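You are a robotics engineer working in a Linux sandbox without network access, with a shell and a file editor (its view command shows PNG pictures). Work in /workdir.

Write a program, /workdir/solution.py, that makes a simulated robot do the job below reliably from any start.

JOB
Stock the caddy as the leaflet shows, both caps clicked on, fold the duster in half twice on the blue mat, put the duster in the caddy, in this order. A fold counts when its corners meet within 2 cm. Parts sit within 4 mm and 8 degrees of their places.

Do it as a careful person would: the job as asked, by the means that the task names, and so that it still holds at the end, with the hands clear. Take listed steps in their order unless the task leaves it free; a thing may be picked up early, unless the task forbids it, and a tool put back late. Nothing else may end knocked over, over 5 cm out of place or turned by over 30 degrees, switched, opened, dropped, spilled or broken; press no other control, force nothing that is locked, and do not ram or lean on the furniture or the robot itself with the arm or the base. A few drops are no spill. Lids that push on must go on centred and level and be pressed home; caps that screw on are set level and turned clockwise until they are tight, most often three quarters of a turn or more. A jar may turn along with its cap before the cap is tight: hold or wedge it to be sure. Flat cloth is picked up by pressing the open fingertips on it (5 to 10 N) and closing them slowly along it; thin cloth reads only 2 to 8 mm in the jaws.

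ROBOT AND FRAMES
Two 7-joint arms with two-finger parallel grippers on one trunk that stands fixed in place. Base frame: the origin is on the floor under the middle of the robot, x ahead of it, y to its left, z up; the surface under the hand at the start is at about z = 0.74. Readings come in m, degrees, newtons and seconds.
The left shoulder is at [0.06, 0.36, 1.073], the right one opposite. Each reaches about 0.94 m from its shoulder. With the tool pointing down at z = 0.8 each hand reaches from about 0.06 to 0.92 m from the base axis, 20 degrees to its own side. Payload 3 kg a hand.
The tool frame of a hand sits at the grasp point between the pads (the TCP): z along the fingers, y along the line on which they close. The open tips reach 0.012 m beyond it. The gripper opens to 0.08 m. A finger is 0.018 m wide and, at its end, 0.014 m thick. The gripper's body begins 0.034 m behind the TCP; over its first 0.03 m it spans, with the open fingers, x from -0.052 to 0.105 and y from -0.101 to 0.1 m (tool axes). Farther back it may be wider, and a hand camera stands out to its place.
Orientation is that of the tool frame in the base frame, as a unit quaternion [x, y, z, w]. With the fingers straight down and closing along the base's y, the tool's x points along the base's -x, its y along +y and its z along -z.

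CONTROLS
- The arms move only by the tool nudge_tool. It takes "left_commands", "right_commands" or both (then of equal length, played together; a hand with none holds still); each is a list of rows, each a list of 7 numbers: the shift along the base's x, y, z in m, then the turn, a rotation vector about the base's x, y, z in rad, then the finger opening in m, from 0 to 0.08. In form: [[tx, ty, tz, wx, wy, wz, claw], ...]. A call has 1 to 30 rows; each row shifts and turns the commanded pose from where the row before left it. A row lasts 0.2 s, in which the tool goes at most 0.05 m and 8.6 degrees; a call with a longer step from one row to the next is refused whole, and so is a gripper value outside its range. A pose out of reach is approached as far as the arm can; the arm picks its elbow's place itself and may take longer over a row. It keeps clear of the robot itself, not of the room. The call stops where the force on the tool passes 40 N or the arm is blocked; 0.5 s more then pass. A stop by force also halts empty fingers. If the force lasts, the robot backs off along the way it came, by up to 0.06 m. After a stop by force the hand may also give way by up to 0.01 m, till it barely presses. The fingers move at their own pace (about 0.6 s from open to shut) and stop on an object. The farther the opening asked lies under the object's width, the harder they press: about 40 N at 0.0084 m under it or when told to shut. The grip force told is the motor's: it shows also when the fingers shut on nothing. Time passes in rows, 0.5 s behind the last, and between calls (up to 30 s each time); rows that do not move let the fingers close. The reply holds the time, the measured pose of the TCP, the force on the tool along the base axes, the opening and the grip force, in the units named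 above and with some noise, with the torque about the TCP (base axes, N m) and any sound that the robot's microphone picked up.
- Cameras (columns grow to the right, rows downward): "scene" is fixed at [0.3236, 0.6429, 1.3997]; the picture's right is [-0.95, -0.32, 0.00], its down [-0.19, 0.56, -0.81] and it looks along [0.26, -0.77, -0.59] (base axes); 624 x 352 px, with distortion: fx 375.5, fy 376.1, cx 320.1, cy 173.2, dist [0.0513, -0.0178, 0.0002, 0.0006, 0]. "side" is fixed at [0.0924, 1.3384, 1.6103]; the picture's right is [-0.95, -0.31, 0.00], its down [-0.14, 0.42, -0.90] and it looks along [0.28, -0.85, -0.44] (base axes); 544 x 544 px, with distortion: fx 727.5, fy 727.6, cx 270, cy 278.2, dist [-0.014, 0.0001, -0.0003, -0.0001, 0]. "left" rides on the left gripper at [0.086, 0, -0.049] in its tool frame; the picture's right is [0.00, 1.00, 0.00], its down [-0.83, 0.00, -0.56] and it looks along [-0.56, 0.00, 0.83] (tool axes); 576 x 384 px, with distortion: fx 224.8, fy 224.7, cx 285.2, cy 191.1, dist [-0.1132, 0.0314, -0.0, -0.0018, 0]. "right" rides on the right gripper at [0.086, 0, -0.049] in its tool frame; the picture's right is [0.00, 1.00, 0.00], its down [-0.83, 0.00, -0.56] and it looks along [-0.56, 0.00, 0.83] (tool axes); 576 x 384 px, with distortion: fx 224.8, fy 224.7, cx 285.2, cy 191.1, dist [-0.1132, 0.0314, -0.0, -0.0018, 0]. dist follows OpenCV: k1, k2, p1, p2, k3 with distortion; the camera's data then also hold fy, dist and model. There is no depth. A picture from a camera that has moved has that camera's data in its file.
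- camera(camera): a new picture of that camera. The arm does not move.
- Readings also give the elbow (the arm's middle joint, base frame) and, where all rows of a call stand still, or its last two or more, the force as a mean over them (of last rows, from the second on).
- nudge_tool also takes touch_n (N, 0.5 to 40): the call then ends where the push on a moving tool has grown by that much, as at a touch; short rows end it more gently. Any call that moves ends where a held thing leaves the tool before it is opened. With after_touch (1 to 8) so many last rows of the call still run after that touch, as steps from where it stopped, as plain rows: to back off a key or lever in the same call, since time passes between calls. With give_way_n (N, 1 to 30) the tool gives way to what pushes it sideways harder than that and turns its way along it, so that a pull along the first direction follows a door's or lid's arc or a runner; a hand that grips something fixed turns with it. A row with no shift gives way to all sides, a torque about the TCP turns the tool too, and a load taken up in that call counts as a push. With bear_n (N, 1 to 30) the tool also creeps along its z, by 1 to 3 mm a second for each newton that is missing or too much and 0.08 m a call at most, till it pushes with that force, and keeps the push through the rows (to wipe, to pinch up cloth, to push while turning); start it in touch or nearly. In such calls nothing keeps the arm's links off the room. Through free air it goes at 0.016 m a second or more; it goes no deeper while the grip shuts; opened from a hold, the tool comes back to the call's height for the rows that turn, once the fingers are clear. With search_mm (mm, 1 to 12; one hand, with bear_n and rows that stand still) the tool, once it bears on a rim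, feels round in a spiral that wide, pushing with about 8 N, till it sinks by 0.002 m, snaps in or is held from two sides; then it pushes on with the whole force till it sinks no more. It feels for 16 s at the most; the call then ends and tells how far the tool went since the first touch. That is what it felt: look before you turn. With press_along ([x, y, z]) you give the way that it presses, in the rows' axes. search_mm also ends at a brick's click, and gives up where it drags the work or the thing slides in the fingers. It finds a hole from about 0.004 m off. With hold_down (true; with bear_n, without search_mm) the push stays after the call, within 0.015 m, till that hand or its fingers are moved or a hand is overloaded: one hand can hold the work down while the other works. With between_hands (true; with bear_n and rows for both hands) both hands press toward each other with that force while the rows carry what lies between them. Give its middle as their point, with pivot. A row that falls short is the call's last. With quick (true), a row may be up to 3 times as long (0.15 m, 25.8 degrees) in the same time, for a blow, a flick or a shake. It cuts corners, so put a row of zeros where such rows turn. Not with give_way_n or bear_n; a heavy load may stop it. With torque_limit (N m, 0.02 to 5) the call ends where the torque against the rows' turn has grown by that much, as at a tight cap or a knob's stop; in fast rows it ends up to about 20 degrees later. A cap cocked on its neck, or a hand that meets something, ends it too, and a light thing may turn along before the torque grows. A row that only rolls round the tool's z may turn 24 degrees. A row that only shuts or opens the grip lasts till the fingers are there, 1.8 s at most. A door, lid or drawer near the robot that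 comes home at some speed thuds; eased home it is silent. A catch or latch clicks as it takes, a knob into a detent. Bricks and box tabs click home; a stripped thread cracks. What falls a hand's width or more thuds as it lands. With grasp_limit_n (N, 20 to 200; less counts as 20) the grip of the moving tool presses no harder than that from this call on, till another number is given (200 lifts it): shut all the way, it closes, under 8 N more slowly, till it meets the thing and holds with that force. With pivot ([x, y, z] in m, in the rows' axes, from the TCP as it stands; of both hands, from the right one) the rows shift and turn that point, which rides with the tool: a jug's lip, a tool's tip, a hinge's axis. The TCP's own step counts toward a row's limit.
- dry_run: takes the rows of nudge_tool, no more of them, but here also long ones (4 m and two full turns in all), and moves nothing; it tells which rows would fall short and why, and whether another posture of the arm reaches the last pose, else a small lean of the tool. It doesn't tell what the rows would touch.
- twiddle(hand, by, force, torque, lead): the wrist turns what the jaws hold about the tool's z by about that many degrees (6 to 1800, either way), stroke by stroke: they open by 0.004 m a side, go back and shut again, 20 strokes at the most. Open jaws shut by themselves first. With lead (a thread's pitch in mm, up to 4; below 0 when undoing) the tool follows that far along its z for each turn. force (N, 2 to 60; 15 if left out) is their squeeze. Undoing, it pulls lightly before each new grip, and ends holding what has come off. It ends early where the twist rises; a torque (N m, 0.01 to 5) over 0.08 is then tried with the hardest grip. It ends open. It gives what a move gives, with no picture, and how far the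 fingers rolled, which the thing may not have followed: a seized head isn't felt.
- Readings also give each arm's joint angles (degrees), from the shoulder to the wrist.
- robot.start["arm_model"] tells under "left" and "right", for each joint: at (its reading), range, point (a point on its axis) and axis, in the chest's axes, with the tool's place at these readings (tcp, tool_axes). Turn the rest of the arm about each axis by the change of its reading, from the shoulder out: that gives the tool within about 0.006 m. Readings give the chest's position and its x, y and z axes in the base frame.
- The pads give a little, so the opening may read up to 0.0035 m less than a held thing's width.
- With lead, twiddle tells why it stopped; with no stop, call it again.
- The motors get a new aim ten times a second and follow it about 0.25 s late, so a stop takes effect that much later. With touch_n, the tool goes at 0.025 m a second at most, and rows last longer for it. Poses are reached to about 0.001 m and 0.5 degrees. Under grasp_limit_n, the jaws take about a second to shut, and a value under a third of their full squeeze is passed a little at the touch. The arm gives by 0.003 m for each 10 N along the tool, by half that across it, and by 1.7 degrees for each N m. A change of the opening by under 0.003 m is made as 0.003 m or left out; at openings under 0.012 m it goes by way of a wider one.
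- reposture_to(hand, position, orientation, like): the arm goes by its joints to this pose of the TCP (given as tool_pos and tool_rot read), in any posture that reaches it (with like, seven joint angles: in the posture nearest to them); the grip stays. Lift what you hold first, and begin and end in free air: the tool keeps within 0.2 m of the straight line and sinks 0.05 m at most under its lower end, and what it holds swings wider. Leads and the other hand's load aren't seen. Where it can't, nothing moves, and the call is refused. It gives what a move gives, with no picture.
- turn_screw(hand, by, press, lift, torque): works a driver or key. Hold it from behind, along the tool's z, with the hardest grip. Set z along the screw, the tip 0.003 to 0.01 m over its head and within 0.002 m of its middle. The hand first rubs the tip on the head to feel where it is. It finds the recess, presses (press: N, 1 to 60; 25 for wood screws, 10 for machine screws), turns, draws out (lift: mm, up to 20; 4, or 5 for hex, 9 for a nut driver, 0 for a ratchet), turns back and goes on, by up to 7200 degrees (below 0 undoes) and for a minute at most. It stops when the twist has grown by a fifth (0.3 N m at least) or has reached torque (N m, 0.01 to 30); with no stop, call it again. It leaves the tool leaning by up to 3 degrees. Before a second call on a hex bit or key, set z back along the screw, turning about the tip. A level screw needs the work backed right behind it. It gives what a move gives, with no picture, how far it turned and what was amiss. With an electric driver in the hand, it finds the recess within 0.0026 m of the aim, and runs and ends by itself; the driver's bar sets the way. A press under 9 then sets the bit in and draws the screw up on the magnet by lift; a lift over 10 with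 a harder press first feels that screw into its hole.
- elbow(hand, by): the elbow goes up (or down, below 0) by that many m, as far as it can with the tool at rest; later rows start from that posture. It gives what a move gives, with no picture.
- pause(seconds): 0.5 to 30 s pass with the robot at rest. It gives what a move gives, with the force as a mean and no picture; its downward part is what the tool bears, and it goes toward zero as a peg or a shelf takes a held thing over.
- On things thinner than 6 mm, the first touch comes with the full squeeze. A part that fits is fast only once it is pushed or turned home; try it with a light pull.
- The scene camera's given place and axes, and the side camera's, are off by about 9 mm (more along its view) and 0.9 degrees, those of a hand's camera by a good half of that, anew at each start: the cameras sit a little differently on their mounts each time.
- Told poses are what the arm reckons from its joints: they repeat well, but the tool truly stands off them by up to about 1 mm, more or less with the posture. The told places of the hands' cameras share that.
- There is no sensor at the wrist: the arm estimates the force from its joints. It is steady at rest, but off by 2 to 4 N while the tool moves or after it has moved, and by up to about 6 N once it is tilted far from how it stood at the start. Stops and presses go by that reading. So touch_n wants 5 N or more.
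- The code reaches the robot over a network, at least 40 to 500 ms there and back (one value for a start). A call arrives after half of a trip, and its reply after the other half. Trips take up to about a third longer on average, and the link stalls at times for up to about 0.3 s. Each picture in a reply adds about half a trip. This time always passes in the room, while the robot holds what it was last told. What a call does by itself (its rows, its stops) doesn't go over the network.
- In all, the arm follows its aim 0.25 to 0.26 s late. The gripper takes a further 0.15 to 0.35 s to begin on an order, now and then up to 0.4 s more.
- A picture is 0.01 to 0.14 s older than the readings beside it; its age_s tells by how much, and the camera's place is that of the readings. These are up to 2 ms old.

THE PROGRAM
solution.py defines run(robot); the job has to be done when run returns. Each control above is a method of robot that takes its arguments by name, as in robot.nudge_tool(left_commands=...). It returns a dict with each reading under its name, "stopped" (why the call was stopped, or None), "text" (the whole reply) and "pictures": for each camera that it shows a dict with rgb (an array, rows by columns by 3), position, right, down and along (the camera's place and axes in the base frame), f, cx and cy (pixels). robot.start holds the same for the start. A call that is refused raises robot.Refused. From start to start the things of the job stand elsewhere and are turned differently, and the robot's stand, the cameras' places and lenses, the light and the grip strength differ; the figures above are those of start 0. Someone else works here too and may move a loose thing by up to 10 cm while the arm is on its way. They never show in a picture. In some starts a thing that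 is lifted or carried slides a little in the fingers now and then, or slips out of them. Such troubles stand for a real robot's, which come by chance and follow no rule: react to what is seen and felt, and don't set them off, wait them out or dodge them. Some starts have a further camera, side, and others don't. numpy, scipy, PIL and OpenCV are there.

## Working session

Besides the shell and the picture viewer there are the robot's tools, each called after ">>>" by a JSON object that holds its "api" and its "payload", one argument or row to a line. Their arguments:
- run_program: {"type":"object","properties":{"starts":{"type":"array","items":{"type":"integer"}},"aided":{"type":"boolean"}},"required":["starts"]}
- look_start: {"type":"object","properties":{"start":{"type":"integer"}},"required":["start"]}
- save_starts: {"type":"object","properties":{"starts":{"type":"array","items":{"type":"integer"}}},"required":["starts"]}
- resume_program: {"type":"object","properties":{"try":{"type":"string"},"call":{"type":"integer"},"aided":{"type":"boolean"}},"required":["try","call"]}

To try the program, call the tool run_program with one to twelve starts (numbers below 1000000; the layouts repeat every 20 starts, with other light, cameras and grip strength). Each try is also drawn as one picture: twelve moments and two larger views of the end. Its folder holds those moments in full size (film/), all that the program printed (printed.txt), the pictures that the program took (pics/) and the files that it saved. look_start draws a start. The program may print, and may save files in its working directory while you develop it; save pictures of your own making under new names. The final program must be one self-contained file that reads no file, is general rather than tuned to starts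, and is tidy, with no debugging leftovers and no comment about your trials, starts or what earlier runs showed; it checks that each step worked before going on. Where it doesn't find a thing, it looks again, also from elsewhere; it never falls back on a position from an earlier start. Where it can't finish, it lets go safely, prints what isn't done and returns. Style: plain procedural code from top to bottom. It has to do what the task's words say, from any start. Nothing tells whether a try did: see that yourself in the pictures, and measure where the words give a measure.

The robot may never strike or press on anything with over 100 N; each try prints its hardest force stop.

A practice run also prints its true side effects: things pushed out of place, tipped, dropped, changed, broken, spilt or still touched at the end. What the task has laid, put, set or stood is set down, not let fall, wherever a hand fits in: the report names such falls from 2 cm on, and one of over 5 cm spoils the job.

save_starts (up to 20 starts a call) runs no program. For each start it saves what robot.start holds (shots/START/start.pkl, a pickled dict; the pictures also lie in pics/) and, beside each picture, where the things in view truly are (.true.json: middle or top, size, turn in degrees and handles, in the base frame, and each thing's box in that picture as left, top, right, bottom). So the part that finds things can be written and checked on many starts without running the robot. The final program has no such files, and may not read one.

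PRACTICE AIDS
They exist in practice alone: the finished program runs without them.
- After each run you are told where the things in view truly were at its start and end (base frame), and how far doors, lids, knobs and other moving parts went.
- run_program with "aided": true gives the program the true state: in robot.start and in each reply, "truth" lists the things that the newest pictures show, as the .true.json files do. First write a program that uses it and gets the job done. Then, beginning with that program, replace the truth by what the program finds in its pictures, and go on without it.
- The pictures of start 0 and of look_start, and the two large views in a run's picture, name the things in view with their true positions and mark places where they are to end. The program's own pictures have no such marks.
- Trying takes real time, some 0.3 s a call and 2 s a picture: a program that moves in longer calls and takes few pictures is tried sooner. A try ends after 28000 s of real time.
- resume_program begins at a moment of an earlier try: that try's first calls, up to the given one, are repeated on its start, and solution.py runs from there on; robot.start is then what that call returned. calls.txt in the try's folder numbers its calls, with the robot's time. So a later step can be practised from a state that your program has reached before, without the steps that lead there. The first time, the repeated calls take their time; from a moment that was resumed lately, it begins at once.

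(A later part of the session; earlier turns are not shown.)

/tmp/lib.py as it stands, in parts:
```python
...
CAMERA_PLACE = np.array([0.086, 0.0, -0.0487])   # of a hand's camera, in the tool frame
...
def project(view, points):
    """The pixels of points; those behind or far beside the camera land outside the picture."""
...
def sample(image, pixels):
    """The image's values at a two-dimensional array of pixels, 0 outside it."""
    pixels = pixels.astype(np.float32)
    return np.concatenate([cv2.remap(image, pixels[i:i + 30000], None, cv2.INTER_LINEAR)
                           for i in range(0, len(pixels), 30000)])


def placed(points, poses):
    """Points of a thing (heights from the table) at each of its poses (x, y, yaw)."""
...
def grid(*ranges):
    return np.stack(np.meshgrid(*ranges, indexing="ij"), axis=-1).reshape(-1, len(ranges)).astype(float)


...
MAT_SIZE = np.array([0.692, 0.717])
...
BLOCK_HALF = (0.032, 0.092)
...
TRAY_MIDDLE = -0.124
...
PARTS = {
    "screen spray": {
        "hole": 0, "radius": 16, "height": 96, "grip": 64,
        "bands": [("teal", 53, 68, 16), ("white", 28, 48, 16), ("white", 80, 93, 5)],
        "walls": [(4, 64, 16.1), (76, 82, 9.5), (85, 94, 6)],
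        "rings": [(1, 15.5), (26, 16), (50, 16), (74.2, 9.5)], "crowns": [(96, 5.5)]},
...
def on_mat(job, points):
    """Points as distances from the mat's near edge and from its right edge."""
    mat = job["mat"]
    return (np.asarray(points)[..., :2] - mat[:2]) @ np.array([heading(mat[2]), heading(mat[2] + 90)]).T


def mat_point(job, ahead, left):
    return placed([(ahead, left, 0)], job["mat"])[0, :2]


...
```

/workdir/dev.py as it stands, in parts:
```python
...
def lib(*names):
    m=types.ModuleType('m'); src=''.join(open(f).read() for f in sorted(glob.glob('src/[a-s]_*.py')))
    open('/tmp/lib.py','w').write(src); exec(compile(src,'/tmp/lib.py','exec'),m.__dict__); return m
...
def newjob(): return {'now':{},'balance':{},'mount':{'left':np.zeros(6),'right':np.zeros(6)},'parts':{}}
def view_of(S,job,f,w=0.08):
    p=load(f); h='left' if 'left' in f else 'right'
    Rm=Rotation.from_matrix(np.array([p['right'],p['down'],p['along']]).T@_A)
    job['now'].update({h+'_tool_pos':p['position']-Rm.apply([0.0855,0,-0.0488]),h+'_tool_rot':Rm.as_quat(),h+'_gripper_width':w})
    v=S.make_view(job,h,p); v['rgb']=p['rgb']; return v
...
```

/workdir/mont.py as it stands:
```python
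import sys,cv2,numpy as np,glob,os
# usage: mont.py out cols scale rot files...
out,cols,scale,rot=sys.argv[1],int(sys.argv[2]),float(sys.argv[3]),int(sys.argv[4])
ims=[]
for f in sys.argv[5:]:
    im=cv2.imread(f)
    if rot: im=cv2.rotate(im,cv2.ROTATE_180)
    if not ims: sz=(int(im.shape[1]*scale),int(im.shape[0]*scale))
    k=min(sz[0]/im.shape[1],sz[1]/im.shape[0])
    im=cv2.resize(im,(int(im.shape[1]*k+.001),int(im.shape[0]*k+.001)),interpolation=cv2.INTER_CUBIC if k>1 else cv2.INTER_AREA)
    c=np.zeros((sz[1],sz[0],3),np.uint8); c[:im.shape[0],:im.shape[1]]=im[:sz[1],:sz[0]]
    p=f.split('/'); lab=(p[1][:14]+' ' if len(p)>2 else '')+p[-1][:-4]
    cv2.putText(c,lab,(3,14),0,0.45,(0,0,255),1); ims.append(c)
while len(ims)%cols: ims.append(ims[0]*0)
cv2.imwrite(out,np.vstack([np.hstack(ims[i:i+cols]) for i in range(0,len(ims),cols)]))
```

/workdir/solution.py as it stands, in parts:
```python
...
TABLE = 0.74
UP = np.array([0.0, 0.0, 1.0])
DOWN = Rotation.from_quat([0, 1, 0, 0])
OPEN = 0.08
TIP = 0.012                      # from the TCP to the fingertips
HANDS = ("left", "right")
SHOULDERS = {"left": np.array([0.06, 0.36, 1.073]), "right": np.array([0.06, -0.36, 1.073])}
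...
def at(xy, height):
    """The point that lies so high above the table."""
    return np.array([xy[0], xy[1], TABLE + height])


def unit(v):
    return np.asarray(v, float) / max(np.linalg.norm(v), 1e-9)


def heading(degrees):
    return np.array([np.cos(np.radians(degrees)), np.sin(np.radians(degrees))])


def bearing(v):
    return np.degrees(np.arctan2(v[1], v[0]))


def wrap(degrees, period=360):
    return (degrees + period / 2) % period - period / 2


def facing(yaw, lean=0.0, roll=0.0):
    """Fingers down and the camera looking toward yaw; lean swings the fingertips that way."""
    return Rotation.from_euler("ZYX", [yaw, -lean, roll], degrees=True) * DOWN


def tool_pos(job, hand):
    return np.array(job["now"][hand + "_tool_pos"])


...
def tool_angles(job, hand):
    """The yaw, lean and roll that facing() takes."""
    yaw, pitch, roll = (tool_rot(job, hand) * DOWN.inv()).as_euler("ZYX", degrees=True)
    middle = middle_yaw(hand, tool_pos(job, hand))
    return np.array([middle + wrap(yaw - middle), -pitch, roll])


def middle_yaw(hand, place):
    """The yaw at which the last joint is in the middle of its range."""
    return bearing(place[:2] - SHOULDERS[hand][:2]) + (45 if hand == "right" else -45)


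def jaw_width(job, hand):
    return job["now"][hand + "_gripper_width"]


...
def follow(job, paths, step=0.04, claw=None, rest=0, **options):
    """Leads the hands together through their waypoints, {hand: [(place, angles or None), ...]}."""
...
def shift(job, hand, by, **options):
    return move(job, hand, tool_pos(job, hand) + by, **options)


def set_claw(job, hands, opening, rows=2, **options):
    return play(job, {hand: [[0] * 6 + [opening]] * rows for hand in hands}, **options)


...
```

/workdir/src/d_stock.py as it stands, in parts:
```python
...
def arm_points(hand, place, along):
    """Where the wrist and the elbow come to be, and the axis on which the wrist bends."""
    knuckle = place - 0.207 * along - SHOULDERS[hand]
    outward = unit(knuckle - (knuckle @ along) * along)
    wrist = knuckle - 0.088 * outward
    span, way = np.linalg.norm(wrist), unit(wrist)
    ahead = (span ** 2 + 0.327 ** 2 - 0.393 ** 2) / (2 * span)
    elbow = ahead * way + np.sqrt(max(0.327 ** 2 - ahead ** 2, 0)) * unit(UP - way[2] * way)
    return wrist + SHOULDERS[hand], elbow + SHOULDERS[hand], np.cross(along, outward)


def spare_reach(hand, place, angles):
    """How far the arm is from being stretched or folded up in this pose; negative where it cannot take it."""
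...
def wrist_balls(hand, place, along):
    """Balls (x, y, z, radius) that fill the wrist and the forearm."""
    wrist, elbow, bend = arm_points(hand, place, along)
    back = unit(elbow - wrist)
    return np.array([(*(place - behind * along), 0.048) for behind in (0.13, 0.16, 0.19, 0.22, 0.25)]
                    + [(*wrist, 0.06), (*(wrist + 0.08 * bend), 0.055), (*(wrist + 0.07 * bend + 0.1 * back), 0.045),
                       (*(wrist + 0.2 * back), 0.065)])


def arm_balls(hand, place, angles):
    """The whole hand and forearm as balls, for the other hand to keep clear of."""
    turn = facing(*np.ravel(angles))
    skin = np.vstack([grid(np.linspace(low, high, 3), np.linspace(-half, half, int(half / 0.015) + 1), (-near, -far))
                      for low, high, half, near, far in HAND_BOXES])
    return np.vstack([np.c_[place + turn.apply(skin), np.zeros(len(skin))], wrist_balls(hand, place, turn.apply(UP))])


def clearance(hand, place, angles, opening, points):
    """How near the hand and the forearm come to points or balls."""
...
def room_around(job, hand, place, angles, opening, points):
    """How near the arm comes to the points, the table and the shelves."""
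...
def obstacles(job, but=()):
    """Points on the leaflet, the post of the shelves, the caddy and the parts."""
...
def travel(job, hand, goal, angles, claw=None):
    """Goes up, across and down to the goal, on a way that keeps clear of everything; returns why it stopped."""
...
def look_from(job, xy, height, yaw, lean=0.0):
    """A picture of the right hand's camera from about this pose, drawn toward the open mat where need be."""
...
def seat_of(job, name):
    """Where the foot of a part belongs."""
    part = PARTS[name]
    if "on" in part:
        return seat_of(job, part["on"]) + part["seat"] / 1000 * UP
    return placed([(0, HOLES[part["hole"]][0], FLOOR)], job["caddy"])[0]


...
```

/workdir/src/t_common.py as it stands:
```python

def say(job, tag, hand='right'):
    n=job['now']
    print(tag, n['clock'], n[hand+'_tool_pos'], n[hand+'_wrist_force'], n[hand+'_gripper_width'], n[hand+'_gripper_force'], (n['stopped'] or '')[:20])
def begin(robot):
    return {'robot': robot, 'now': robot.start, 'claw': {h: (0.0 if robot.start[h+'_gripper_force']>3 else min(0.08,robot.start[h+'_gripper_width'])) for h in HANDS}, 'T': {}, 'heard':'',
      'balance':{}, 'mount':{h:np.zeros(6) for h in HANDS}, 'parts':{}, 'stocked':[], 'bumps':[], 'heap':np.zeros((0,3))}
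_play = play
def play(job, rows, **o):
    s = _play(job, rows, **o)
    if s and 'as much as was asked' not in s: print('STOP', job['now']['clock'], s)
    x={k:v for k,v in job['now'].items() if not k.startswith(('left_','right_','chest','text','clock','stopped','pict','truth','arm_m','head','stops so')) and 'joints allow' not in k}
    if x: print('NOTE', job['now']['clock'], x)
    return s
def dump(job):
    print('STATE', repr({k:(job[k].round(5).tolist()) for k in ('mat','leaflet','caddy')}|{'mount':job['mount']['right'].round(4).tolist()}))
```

View /workdir/v/a.png

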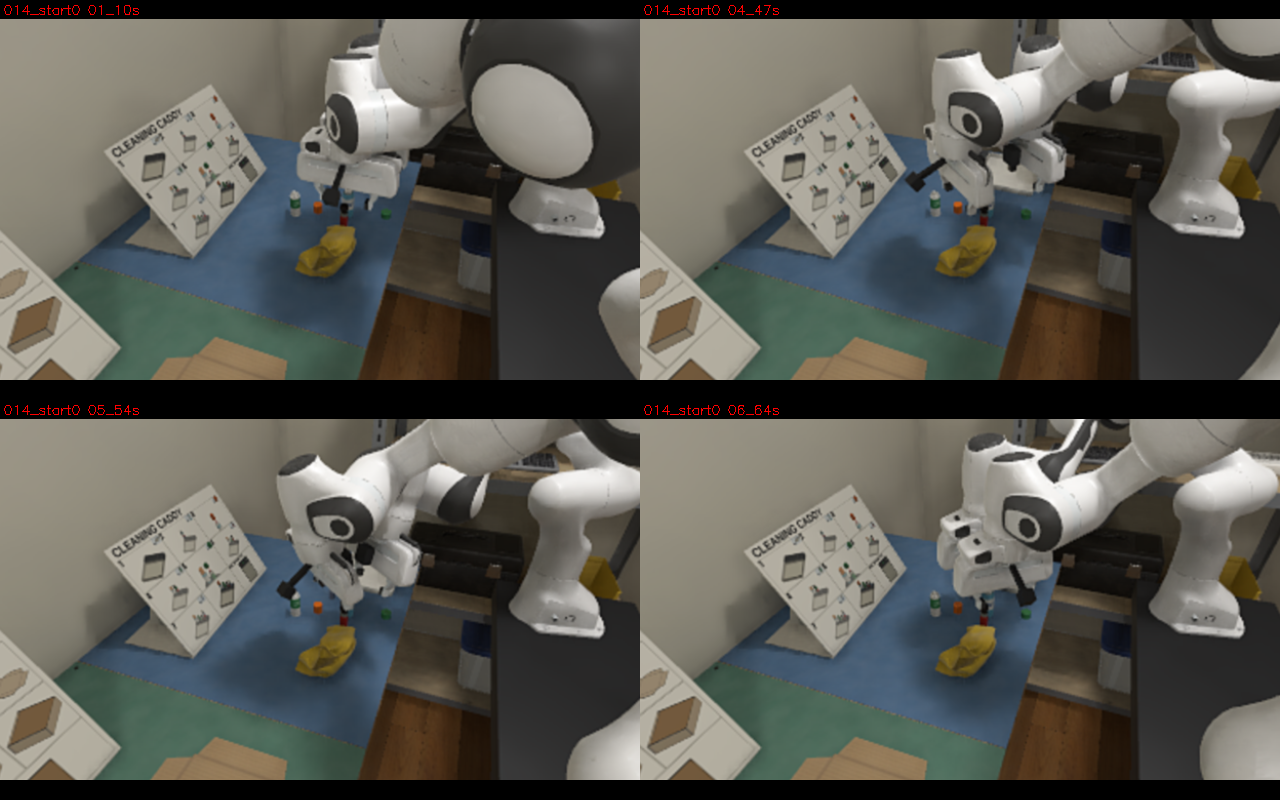

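```bash
cd /workdir; python - <<'E'
s=open('/workdir/src/d_stock.py').read()
s=s.replace('np.cross(along, outward)','np.cross(along, outward) * np.sign(SHOULDERS[hand][1])')
s=s.replace('and the axis on which the wrist bends','and the side to which the forearm bulges')
s=s.replace("(*(wrist + 0.08 * bend), 0.055), (*(wrist + 0.07 * bend + 0.1 * back), 0.045)","(*(wrist + 0.06 * bulge), 0.05), (*(wrist + 0.06 * bulge + 0.1 * back), 0.04)").replace("wrist, elbow, bend =","wrist, elbow, bulge =")
open('/workdir/src/d_stock.py','w').write(s)
E
cat > src/e_cloth.py <<'E'


# ---------------------------------------------------------------- spreading the duster

PINCH = 0.03                     # the opening with which the fingertips are set on the cloth


def work_line(job):
    """How far from the mat's right edge the middle of the free part of the mat lies."""
    caddy = placed(grid((BLOCK_HALF[0], TRAY_MIDDLE - BLOCK_HALF[1]), (-BLOCK_HALF[1], BLOCK_HALF[1]), 0), job["caddy"])
    return max((on_mat(job, caddy)[:, 1].max() + MAT_SIZE[1]) / 2, MAT_SIZE[1] - 0.22)


def park_left(job):
    travel(job, "left", at((0.42, max(mat_point(job, 0, MAT_SIZE[1])[1] + 0.2, 0.36)), 0.3), -70)


def area_of(outline):
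    return cv2.contourArea(outline.astype(np.float32), True)


def duster_outline(job, view, height=0.002):
    """The duster's outline, anticlockwise in steps of 2 mm, or None."""
    ahead, left = np.arange(-0.1, 0.62, 0.001), np.arange(-0.02, 0.9, 0.001)
    pixels = project(view, placed(grid(ahead, left, height), job["mat"])).reshape(len(ahead), len(left), 2)
    yellow = sample(view["masks"]["yellow"], pixels) > 0.5
    yellow = cv2.morphologyEx(yellow.astype(np.uint8), cv2.MORPH_OPEN, np.ones((3, 3)))
    yellow = cv2.morphologyEx(yellow, cv2.MORPH_CLOSE, np.ones((5, 5)))
    contour = max(cv2.findContours(yellow, cv2.RETR_EXTERNAL, cv2.CHAIN_APPROX_NONE)[0], key=cv2.contourArea, default=None)
    if contour is None or cv2.contourArea(contour) < 3000:
        return None
    line = placed(np.c_[ahead[contour[:, 0, 1]], left[contour[:, 0, 0]], np.zeros(len(contour))], job["mat"])[:, :2]
    line = ndimage.gaussian_filter1d(line[::int(np.sign(area_of(line)))], 1.5, axis=0, mode="wrap")
    along = np.cumsum(np.linalg.norm(line - np.roll(line, 1, axis=0), axis=1))
    steps = np.arange(0, along[-1], 0.002)
    return np.c_[np.interp(steps, along, line[:, 0], period=along[-1]), np.interp(steps, along, line[:, 1], period=along[-1])]


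def look_down(job, xy, height):
    """A view with the right hand's camera straight above this place."""
    angles = (165, -24)
    return look_from(job, xy - facing(*angles).apply(CAMERA_PLACE)[:2], height, *angles)


def see_duster(job, height=0.33):
    """The duster's outline as seen from above it."""
    for _ in range(5):
        job["claw"]["right"] = OPEN
        view = look_down(job, job["duster"], height)
        outline = duster_outline(job, view)
        if outline is None:
            job["duster"] = mat_point(job, 0.2, 0.6 if on_mat(job, job["duster"])[1] < 0.4 else 0.25)
            continue
        job["duster"] = (outline.min(axis=0) + outline.max(axis=0)) / 2
        job["view"] = view
        if np.linalg.norm(job["duster"] - view["place"][:2]) < 0.07:
            return outline
    raise RuntimeError("the duster was not found")


def tips_of(outline):
    """The outline's outward corners, each with how much it looks like a corner of the cloth itself."""
    def turning(reach):
        before, after = outline - np.roll(outline, reach, axis=0), np.roll(outline, -reach, axis=0) - outline
        return wrap(bearing(after.T) - bearing(before.T)), after - before

    (near, _), (middle, inward), (far, _) = turning(5), turning(11), turning(20)
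    sharp = near + middle
    tips = []
    for index in np.flatnonzero((sharp == ndimage.maximum_filter1d(sharp, 15, mode="wrap")) & (middle > 25)):
        square = np.exp(-((middle[index] - 88) / 22) ** 2 - ((far[index] - middle[index] - 3) / 25) ** 2
                        - (max(middle[index] - near[index] - 8, 0) / 20) ** 2)
        tips.append({"index": index, "place": outline[index], "inward": unit(inward[index]), "turn": middle[index],
                     "corner": max(square, 0.45 * np.clip((middle[index] - 40) / 60, 0, 1))})
    return tips


def pair_merit(outline, first, second):
    """How much it promises to lift the duster by two tips, the second of which follows the first."""
    chord = second["place"] - first["place"]
    between = np.roll(outline, -first["index"], axis=0)[:(second["index"] - first["index"]) % len(outline) + 1]
    bulge = (between - first["place"]) @ heading(bearing(chord) - 90)
    length = np.linalg.norm(chord)
    straight = np.exp(-(bulge.max() / 0.012) ** 2 - (bulge.min() / 0.025) ** 2)
    corners = first["corner"] + second["corner"] + 2 * first["corner"] * second["corner"]
    return (0.1 < length < 0.275) * (0.15 + corners) * (0.25 + straight) * (0.1 + length)


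def within_reach(hand, place, angles):
    """The angles, tilted toward or away from the shoulder as far as it takes to reach the place."""
    across = np.append(heading(bearing(place - SHOULDERS[hand]) - 90), 0)
    options = []
    for tilt in (0, 8, -8, 16, -16, 24, -24, 32, 40):
        yaw, pitch, roll = (Rotation.from_rotvec(tilt * across, degrees=True) * facing(*angles) * DOWN.inv()).as_euler("ZYX", degrees=True)
        options.append(np.array([angles[0] + wrap(yaw - angles[0]), -pitch, roll]))
    return max(options, key=lambda option: min(spare_reach(hand, place, option), 0.012))


def plan_pinch(job, spots, yaws):
    """The angles with which the hands best pinch at their spots, each near one of its yaws; None if there are none."""
    points, options = obstacles(job), {}
    for hand, spot in spots.items():
        place, options[hand] = at(spot, TIP), []
        for off, lean in grid((0, 25, -25, 45, -45, 70, -70, 90, -90, 135, -135, 180), (0, 15, -15, -28)):
            angles = np.array([middle_yaw(hand, place) + wrap(yaws[hand] + off - middle_yaw(hand, place)), lean])
            if (min(spare_reach(hand, place + rise * UP, angles) for rise in (0, 0.08)) > 0
                    and room_around(job, hand, place, angles, PINCH, points) > 0.008):
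                options[hand].append((abs(off) / 90 + abs(lean) / 60, angles))
        options[hand].sort(key=lambda option: option[0])
    if len(spots) == 1:
        return next(((cost, {hand: angles}) for cost, angles in options[hand]), None)
    plans = []
    for left_cost, left in options["left"][:14]:
        balls = arm_balls("left", at(spots["left"], TIP), left)
        for right_cost, right in options["right"][:14]:
            gap = clearance("right", at(spots["right"], TIP), right, PINCH, balls)
            if gap > 0.01:
                plans.append((left_cost + right_cost + 25 * max(0.04 - gap, 0), {"left": left, "right": right}))
    return min(plans, key=lambda plan: plan[0], default=None)


def pinch(job, spots, angles):
    """Pinches up the cloth at the spots; returns whether every hand has got hold of it."""
    both = len(spots) == 2
    for hand in reversed(HANDS):
        if hand in spots:
            aside = 0.12 * unit(SHOULDERS[hand][:2] - spots[hand] + 4 * (spots[hand] - spots["right"])) if both and hand == "left" else 0
            if travel(job, hand, at(spots[hand] + aside, 0.1), angles[hand], PINCH):
                return False
    if follow(job, {hand: [(at(spot, 0.1), angles[hand]), (at(spot, 0.035), angles[hand])] for hand, spot in spots.items()}, step=0.025):
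        return False
    follow(job, {hand: [(at(spot, TIP + 0.004), angles[hand])] for hand, spot in spots.items()}, step=0.005, touch_n=7)
    closing = [[0] * 6 + [opening] for opening in [PINCH] * 4 + list(np.linspace(PINCH, 0, 9)) + [0] * 2]
    play(job, dict.fromkeys(spots, closing), bear_n=7)
    for hand in spots: say(job, " pinched " + hand, hand)
    follow(job, {hand: [(at(spot, 0.08), None)] for hand, spot in spots.items()}, step=0.02)
    for hand in spots: say(job, " lifted " + hand, hand)
    return all(jaw_width(job, hand) > 0.0005 for hand in spots)


def let_go(job, hands):
    set_claw(job, hands, PINCH)
    follow(job, {hand: [(at(tool_pos(job, hand), max(0.12, tool_pos(job, hand)[2] - TABLE)), None)] for hand in hands}, step=0.025)
    if "left" in hands:
        shift(job, "left", 0.12 * np.append(unit((SHOULDERS["left"] + 3 * tool_pos(job, "left") - 4 * tool_pos(job, "right"))[:2]), 0))
        park_left(job)


def lay_out(job, hands):
    """Lifts the held duster till it hangs free, and draws it toward the robot while it sinks onto the mat."""
    places = {hand: tool_pos(job, hand)[:2] for hand in hands}
    angles = {hand: tool_angles(job, hand) for hand in hands}
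    middle, line = np.mean(list(places.values()), axis=0), work_line(job)
    both = len(hands) == 2
    turn = wrap(job["mat"][2] + 90 - bearing(places["left"] - places["right"])) if both else 0
    length = 0.3 if both else 0.36
    far = min(on_mat(job, job["leaflet"])[0] - 0.03, 0.07 + length)

    def poses(centre, height, share):
        legs = {}
        for hand in hands:
            place = at(centre + placed([(*(places[hand] - middle), 0)], (0, 0, share * turn))[0, :2], height)
            yaw = np.clip(angles[hand][0] + share * turn, *middle_yaw(hand, place) + np.array([-115, 115]))
            legs[hand] = place, within_reach(hand, place, np.array([yaw, *angles[hand][1:]]))
        return legs

    start = mat_point(job, far, line)
    way = [poses(middle, 0.2, 0)] + [poses(middle + k * (start - middle), length + 0.04, k) for k in (0, 0.25, 0.5, 0.75, 1)]
    follow(job, {hand: [legs[hand] for legs in way] for hand in hands}, step=0.03, rest=4)
    snap(job, "scene")
    way = [poses(mat_point(job, ahead, line), height, 1) for ahead, height in ((far, length), (far - 0.05, length - 0.04), (0.035, 0.022))]
    follow(job, {hand: [legs[hand] for legs in way] for hand in hands}, step=0.025)
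    for hand in hands: say(job, " laid " + hand, hand)
    job["duster"] = mat_point(job, 0.035 + length / 2 - 0.03, line)


def choose_grip(job, outline):
    """Where the hands are to take hold of the duster next, and with which angles."""
    tips = tips_of(outline)
    pairs = sorted(((pair_merit(outline, first, second), i, k) for i, first in enumerate(tips) for k, second in enumerate(tips)), reverse=True)
    print(" tips", [(i, t["place"].round(3).tolist(), int(t["turn"]), round(float(t["corner"]), 2)) for i, t in enumerate(tips)])
    print(" pairs", [(round(float(m), 3), i, k) for m, i, k in pairs[:4]])
    for merit, i, k in pairs[:6]:
        ends = [tip["place"] + 0.02 * tip["inward"] for tip in (tips[i], tips[k])]
        plans = []
        for left, right in (ends, ends[::-1]):
            way = bearing(left - right)
            plan = abs(wrap(way - 90)) < 110 and plan_pinch(job, {"left": left, "right": right}, {"left": way + 180, "right": way})
            if plan and merit > 0.08:
                plans.append((plan[0] + abs(wrap(way - 90)) / 90, {"left": left, "right": right}, plan[1]))
        if plans:
            return min(plans, key=lambda plan: plan[0])[1:]
    middle = outline.mean(axis=0)
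    for tip in sorted(tips, key=lambda tip: -tip["corner"] - 8 * np.linalg.norm(tip["place"] - middle)):
        for hand in reversed(HANDS):
            spots = {hand: tip["place"] + 0.02 * tip["inward"]}
            plan = plan_pinch(job, spots, {hand: wrap(bearing(tip["inward"]) - middle_yaw(hand, spots[hand]), 180) + middle_yaw(hand, spots[hand])})
            if plan:
                return spots, plan[1]
    raise RuntimeError("the duster is out of reach")


def spread_duster(job):
    """Lifts and lays out the duster until it lies flat; returns its outline."""
    for _ in range(ROUNDS):
        outline = see_duster(job)
        report(job, outline)
        (_, sides, _) = cv2.minAreaRect(outline.astype(np.float32))
        if min(sides) > 0.235 and area_of(outline) > 0.93 * sides[0] * sides[1]:
            return outline
        spots, angles = choose_grip(job, outline)
        draw(job, outline, spots, angles)
        if pinch(job, spots, angles):
            lay_out(job, list(spots))
        let_go(job, list(spots))
    raise RuntimeError("the duster does not lie flat")
E
cat >> src/t_common.py <<'E'
ROUNDS=5
def snap(job,cam):
    r=job['robot'].camera(camera=cam)
    for t in r.get('truth',[]):
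        if t['name']=='duster': job['T']=t
    return r
_look=look
def look(job,hand):
    real=job['robot']
    class Spy:
        def camera(self,camera):
            r=real.camera(camera=camera); job['rgb']=r['pictures'][camera]['rgb']
            for t in r.get('truth',[]):
                if t['name']=='duster': job['T']=t
            return r
    job['robot']=Spy()
    try: return _look(job,hand)
    finally: job['robot']=real
def report(job,outline):
    job['n']=job.get('n',0)+1
    s=cv2.minAreaRect(outline.astype(np.float32))[1]
    print('SEE',job['n'],job['now']['clock'],'area',round(area_of(outline),4),np.round(s,3),job['T'].get('lies_open'),job['T'].get('own_corners'))
    draw(job,outline,{},{})
def draw(job,outline,spots,angles):
    if spots: print(' grip',{h:(spots[h].round(3).tolist(),np.round(angles[h]).tolist()) for h in spots})
    c=(outline.min(0)+outline.max(0))/2; t=np.arange(-0.2,0.2,0.00125)[:320]
    X=np.stack(np.broadcast_arrays(c[0]-t[:,None],c[1]-t[None,:],TABLE+0.002),-1)
    im=cv2.remap(job['rgb'][:,:,::-1].copy(),project(job['view'],X).astype(np.float32),None,cv2.INTER_CUBIC)
    px=lambda p:(int(round((c[1]-p[1]+.2)*800)),int(round((c[0]-p[0]+.2)*800)))
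    for p in outline[::3]: cv2.circle(im,px(p),0,(255,255,255),-1)
    for i,p in enumerate(job['T'].get('own_corners',[])): cv2.circle(im,px(p),2,(0,0,255),-1); cv2.putText(im,str(i),px(p),0,.4,(0,0,255))
    for h,p in spots.items():
        d=heading(angles[h][0]+90)*0.015; cv2.line(im,px(p-d),px(p+d),(255,0,0) if h=='left' else (0,160,0),2)
    cv2.imwrite(f"see{job['n']:02d}.png",im)
    np.savez(f"see{job['n']:02d}.npz",outline=outline,corners=np.array(job['T'].get('own_corners',[])))
def restore(job,st):
    for k in ('mat','leaflet','caddy'): job[k]=np.array(st[k])
    job['mount']['right']=np.array(st['mount']); job['stocked']=list(PARTS); job['parts']={n:(seat_of(job,n),UP) for n in PARTS}
    job['duster']=mat_point(job,0.16,0.5)
E
cat > src/t_cloth.py <<'E'

def run(robot):
    job = begin(robot)
    restore(job,{'mat':[0.40096,-0.51544,0.24],'leaflet':[0.85336,-0.1006,3.24],'caddy':[0.66621,-0.38576,-0.154],'mount':[0.5074,-0.5396,-6.2138,0.3376,0.5252,-0.4082]})
    park_left(job)
    try: spread_duster(job)
    except RuntimeError as e: print('FAILED', e); report(job,see_duster(job))
    print(' '*2500)
E
cat > b.sh <<'E'
cd /workdir; cat src/[a-s]_*.py src/t_common.py src/t_$1.py > solution.py; python -m py_compile solution.py
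E
cat > t5.py <<'E'
from dev import *
import time
S=lib()
job=newjob(); job.update(mat=np.array([0.40096,-0.51544,0.24]),leaflet=np.array([0.85336,-0.1006,3.24]),caddy=np.array([0.66621,-0.38576,-0.154]))
for n in (157,165,173,181):
    v=view_of(S,job,f'runs/007_start3/pics/{n}_right.png'); t=time.time()
    o=S.duster_outline(job,v); print(S.area_of(o),S.choose_grip(job,o),time.time()-t)
E
python t5.py; sh b.sh cloth
```

```text
 tips [(0, [0.49, -0.077], 38, 0.01), (1, [0.579, -0.168], 79, 0.85), (2, [0.637, -0.099], 59, 0.14), (3, [0.635, -0.047], 31, 0.0), (4, [0.597, 0.137], 37, 0.0), (5, [0.573, 0.184], 140, 0.45), (6, [0.51, 0.052], 40, 0.01)]
 pairs [(0.2, 0, 1), (0.163, 5, 6), (0.084, 6, 1), (0.084, 1, 6)]
0.03182482655677359 ({'left': array([ 0.5103, -0.0762]), 'right': array([ 0.5775, -0.1485])}, {'left': array([-47.0354,  15.    ]), 'right': array([132.9646,  15.    ])}) 0.2186412811279297
 tips [(0, [0.503, -0.082], 42, 0.02), (1, [0.547, -0.123], 59, 0.15), (2, [0.665, -0.044], 75, 0.63), (3, [0.623, 0.191], 111, 0.45), (4, [0.602, 0.188], 59, 0.14)]
 pairs [(0.594, 2, 3), (0.196, 1, 2), (0.153, 3, 2), (0.103, 2, 4)]
0.031939171486657016 ({'left': array([0.6197, 0.1718]), 'right': array([ 0.6504, -0.031 ])}, {'left': array([-81.3847,   0.    ]), 'right': array([98.6153,  0.    ])}) 0.164658784866333
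 tips [(0, [0.524, -0.039], 82, 0.87), (1, [0.593, -0.101], 30, 0.0), (2, [0.621, -0.114], 56, 0.12), (3, [0.708, -0.056], 55, 0.12), (4, [0.616, 0.185], 95, 0.47)]
 pairs [(0.357, 4, 0), (0.286, 3, 4), (0.239, 0, 2), (0.197, 0, 4)]
0.030591748074777818 ({'left': array([0.6135, 0.1652]), 'right': array([ 0.5404, -0.0271])}, {'left': array([-110.8,    0. ]), 'right': array([69.2,  0. ])}) 0.15897750854492188
 tips [(0, [0.528, -0.117], 34, 0.0), (1, [0.632, -0.179], 43, 0.02), (2, [0.651, -0.168], 39, 0.0), (3, [0.677, -0.087], 47, 0.05), (4, [0.613, 0.165], 70, 0.23), (5, [0.592, 0.166], 66, 0.2), (6, [0.517, 0.022], 25, 0.0)]
 pairs [(0.098, 5, 6), (0.073, 3, 4), (0.043, 6, 0), (0.042, 3, 5)]
0.03868552824093094 ({'left': array([0.6018, 0.149 ]), 'right': array([0.5367, 0.0225])}, {'left': array([-117.2171,    0.    ]), 'right': array([62.7829, 15.    ])}) 0.15535235404968262
```

>>> {"api": "resume_program", "payload": {
  "try": "008_start0",
  "call": 103,
  "aided": true
}}

```text
start 0: the program ran to its end; ended at 382 s after 69 calls; force stops 0; side effects: none; picture: runs/015_start0/film.png
truly, at the start (base frame, m): screen spray middle [0.549, -0.174, 0.788], turned -157.0 degrees; swab tube middle [0.684, -0.127, 0.775], turned -128.0 degrees; dusting brush middle [0.543, -0.12, 0.777], turned 13.0 degrees; key cleaner middle [0.614, -0.233, 0.78], turned -129.0 degrees; spray cap middle [0.63, -0.159, 0.753], turned -90.0 degrees; tube cap middle [0.448, -0.2, 0.748], turned 142.0 degrees; duster middle [0.535, -0.015, 0.761], its own corners [[0.499, -0.024, 0.741], [0.554, -0.106, 0.741], [0.501, -0.079, 0.779], [0.604, 0.065, 0.741]], 18% lying open; blue mat top [0.747, -0.157, 0.74], turned -90.0 degrees; caddy top [0.542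, -0.386, 0.744], turned -90.0 degrees; caddy middle [0.574, -0.386, 0.752], turned -90.0 degrees; keyboard middle [0.29, -0.708, 1.044], turned -180.0 degrees
truly, at the end (base frame, m): screen spray middle [0.666, -0.321, 0.792], turned -160.0 degrees; swab tube middle [0.667, -0.372, 0.779], turned -135.0 degrees; dusting brush middle [0.666, -0.417, 0.781], turned 11.0 degrees; key cleaner middle [0.667, -0.457, 0.784], turned -136.0 degrees; spray cap middle [0.666, -0.321, 0.831], turned -105.0 degrees; tube cap middle [0.667, -0.372, 0.815], turned 141.0 degrees; duster middle [0.539, -0.011, 0.743], its own corners [[0.67, 0.129, 0.751], [0.401, 0.102, 0.745], [0.418, -0.148, 0.764], [0.648, -0.115, 0.741]], 94% lying open; blue mat top [0.747, -0.157, 0.74], turned -90.0 degrees; caddy top [0.542, -0.386, 0.744], turned -90.0 degrees; postal box right lid wing middle [0.49, 0.394, 0.741], turned to 0.0 degrees (shut 90.0, open 0.0); postal box right back ear middle [0.48, 0.5, 0.741], turned to 0.0 degrees (shut 90.0, open 0.0); postal box lid middle [0.602, 0.397, 0.741], turned to 0.0 degrees (shut 90.0, open 0.0); postal box back wall middle [0.602, 0.499, 0.741], turned to -0.0 degrees (shut 90.0, open 0.0); postal box lid flap middle [0.602, 0.3, 0.741], turned to 0.0 degrees (shut 90.0, open 0.0); postal box right side middle [0.48, 0.607, 0.741], turned to 0.0 degrees (shut 90.0, open 0.0); postal box middle [0.602, 0.607, 0.741], turned -180.0 degrees
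truly, parts that move: postal box right lid wing turns from 90 (shut) to 0 (open) degrees: 0 at the start, 0 to 0 on the way, 0 at the end; postal box lid flap turns from 90 (shut) to 0 (open) degrees: 0 at the start, 0 to 0 on the way, 0 at the end; postal box right back ear turns from 90 (shut) to 0 (open) degrees: 0 at the start, 0 to 0 on the way, 0 at the end; postal box lid turns from 90 (shut) to 0 (open) degrees: 0 at the start, 0 to 0 on the way, 0 at the end; postal box back wall turns from 90 (shut) to 0 (open) degrees: -0 at the start, -0 to -0 on the way, -0 at the end; postal box right side turns from 90 (shut) to 0 (open) degrees: 0 at the start, 0 to 0 on the way, 0 at the end; postal box left lid wing turns from 90 (shut) to 0 (open) degrees: 0 at the start, 0 to 0 on the way, 0 at the end
```

```bash
cd /workdir; d=$(ls -d runs/* | tail -1); grep -v '^ *$' $d/printed.txt | grep -v "^ tips" | sed 's/; the commanded pose.*//' | cut -c1-200; ls $d; python mont.py v/a.png 4 1 0 $(find $d -name 'see*.png' | sort)
```

```text
SEE 1 182.1 area 0.0134 [0.183 0.103] 0.18 [[0.499, -0.024, 0.741], [0.554, -0.106, 0.741], [0.501, -0.079, 0.779], [0.604, 0.065, 0.741]]
 pairs [(0.256, 2, 3), (0.184, 1, 3), (0.112, 3, 1), (0.094, 3, 2)]
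 grip {'left': ([0.581, 0.059], [-102.0, 0.0]), 'right': ([0.552, -0.08], [78.0, 15.0])}
STOP 203.9 stopped in row 12 (left hand): the held thing left the tool
 pinched left 203.9 [0.5807, 0.0573, 0.7569] [-0.6, -1.7, 4.2] 0.0044 0.9 stopped in row 12 (l
 pinched right 203.9 [0.5529, -0.0781, 0.7577] [-1.0, 0.0, 3.3] 0.0035 9.5 stopped in row 12 (l
 lifted left 205.4 [0.5807, 0.0595, 0.819] [1.1, 0.1, -0.3] 0.0027 39.7 
 lifted right 205.4 [0.5521, -0.0807, 0.8186] [-0.4, -0.5, -2.5] 0.0025 40.0 
 laid left 215.2 [0.4341, 0.0521, 0.7634] [1.2, 0.1, 5.0] 0.0029 40.1 
 laid right 215.2 [0.434, -0.0903, 0.7622] [0.4, -1.7, -0.2] 0.0025 39.9 
SEE 2 229.9 area 0.0308 [0.186 0.207] 0.42 [[0.595, -0.1, 0.744], [0.437, -0.127, 0.787], [0.417, -0.101, 0.741], [0.46, 0.025, 0.758]]
 pairs [(0.627, 2, 4), (0.246, 4, 5), (0.238, 3, 4), (0.154, 4, 2)]
 grip {'left': ([0.573, -0.09], [-170.0, 15.0]), 'right': ([0.439, -0.115], [10.0, 15.0])}
 pinched left 258.4 [0.5723, -0.0908, 0.7563] [-1.9, 0.3, 7.8] 0.0023 20.9 
 pinched right 258.4 [0.44, -0.114, 0.7554] [0.3, 0.2, 4.1] 0.0029 39.9 
 lifted left 259.8 [0.5727, -0.0884, 0.8169] [0.4, -0.9, 0.4] 0.0023 20.2 
 lifted right 259.8 [0.4382, -0.1152, 0.8179] [-1.3, -0.5, -0.9] 0.0029 39.9 
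 laid left 271.0 [0.4335, 0.05, 0.7625] [-1.3, -1.3, 3.0] 0.0025 20.3 
 laid right 271.0 [0.4346, -0.0879, 0.7621] [0.1, 1.3, -2.1] 0.0029 40.0 
SEE 3 285.3 area 0.0408 [0.197 0.256] 0.55 [[0.426, 0.073, 0.754], [0.426, -0.082, 0.771], [0.597, -0.042, 0.741], [0.663, 0.061, 0.751]]
 pairs [(0.885, 3, 4), (0.202, 4, 3), (0.197, 2, 3), (0.111, 4, 0)]
 grip {'left': ([0.429, 0.053], [-3.0, 15.0]), 'right': ([0.649, 0.043], [177.0, 0.0])}
 pinched left 313.2 [0.4313, 0.0537, 0.7538] [1.3, -0.9, 7.7] 0.0032 9.2 
 pinched right 313.2 [0.6493, 0.0436, 0.7519] [-0.2, -1.1, 6.4] 0.002 40.2 
 lifted left 314.6 [0.4286, 0.0536, 0.817] [0.5, -1.4, -1.0] 0.0032 8.5 
 lifted right 314.6 [0.6473, 0.0422, 0.8153] [-0.5, 0.2, -0.7] 0.002 39.8 
 laid left 325.7 [0.4333, 0.0907, 0.762] [1.8, -1.3, 2.2] 0.0035 10.1 
 laid right 325.7 [0.434, -0.1284, 0.7609] [0.7, -0.3, 0.2] 0.0018 40.4 
SEE 4 338.0 area 0.0635 [0.27 0.27] 0.85 [[0.405, 0.102, 0.757], [0.629, 0.114, 0.752], [0.67, -0.156, 0.741], [0.413, -0.137, 0.762]]
 pairs [(0.77, 2, 3), (0.377, 3, 4), (0.327, 3, 2), (0.269, 1, 2)]
 grip {'left': ([0.619, 0.094], [-82.0, 0.0]), 'right': ([0.652, -0.14], [98.0, 0.0])}
 pinched left 358.7 [0.6193, 0.0942, 0.7538] [-0.9, -2.3, 6.4] 0.0025 40.4 
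 pinched right 358.7 [0.6523, -0.1397, 0.7522] [-3.1, -1.4, 7.4] 0.0016 39.8 
 lifted left 360.1 [0.6186, 0.0949, 0.8157] [1.1, -1.1, 1.7] 0.0023 39.3 
 lifted right 360.1 [0.6516, -0.1402, 0.8162] [1.5, -0.1, 0.8] 0.0016 39.7 
 laid left 370.0 [0.4329, 0.1007, 0.7614] [1.1, -1.0, 1.5] 0.0023 40.0 
 laid right 370.0 [0.4343, -0.1371, 0.7624] [1.6, 1.4, 0.1] 0.0016 39.9 
SEE 5 382.2 area 0.0708 [0.267 0.276] 0.94 [[0.67, 0.129, 0.751], [0.401, 0.102, 0.745], [0.418, -0.148, 0.764], [0.648, -0.115, 0.741]]
calls.txt
film
film.png
pics
printed.txt
see01.npz
see01.png
see02.npz
see02.png
see03.npz
see03.png
see04.npz
see04.png
see05.npz
see05.png
solution.py
```

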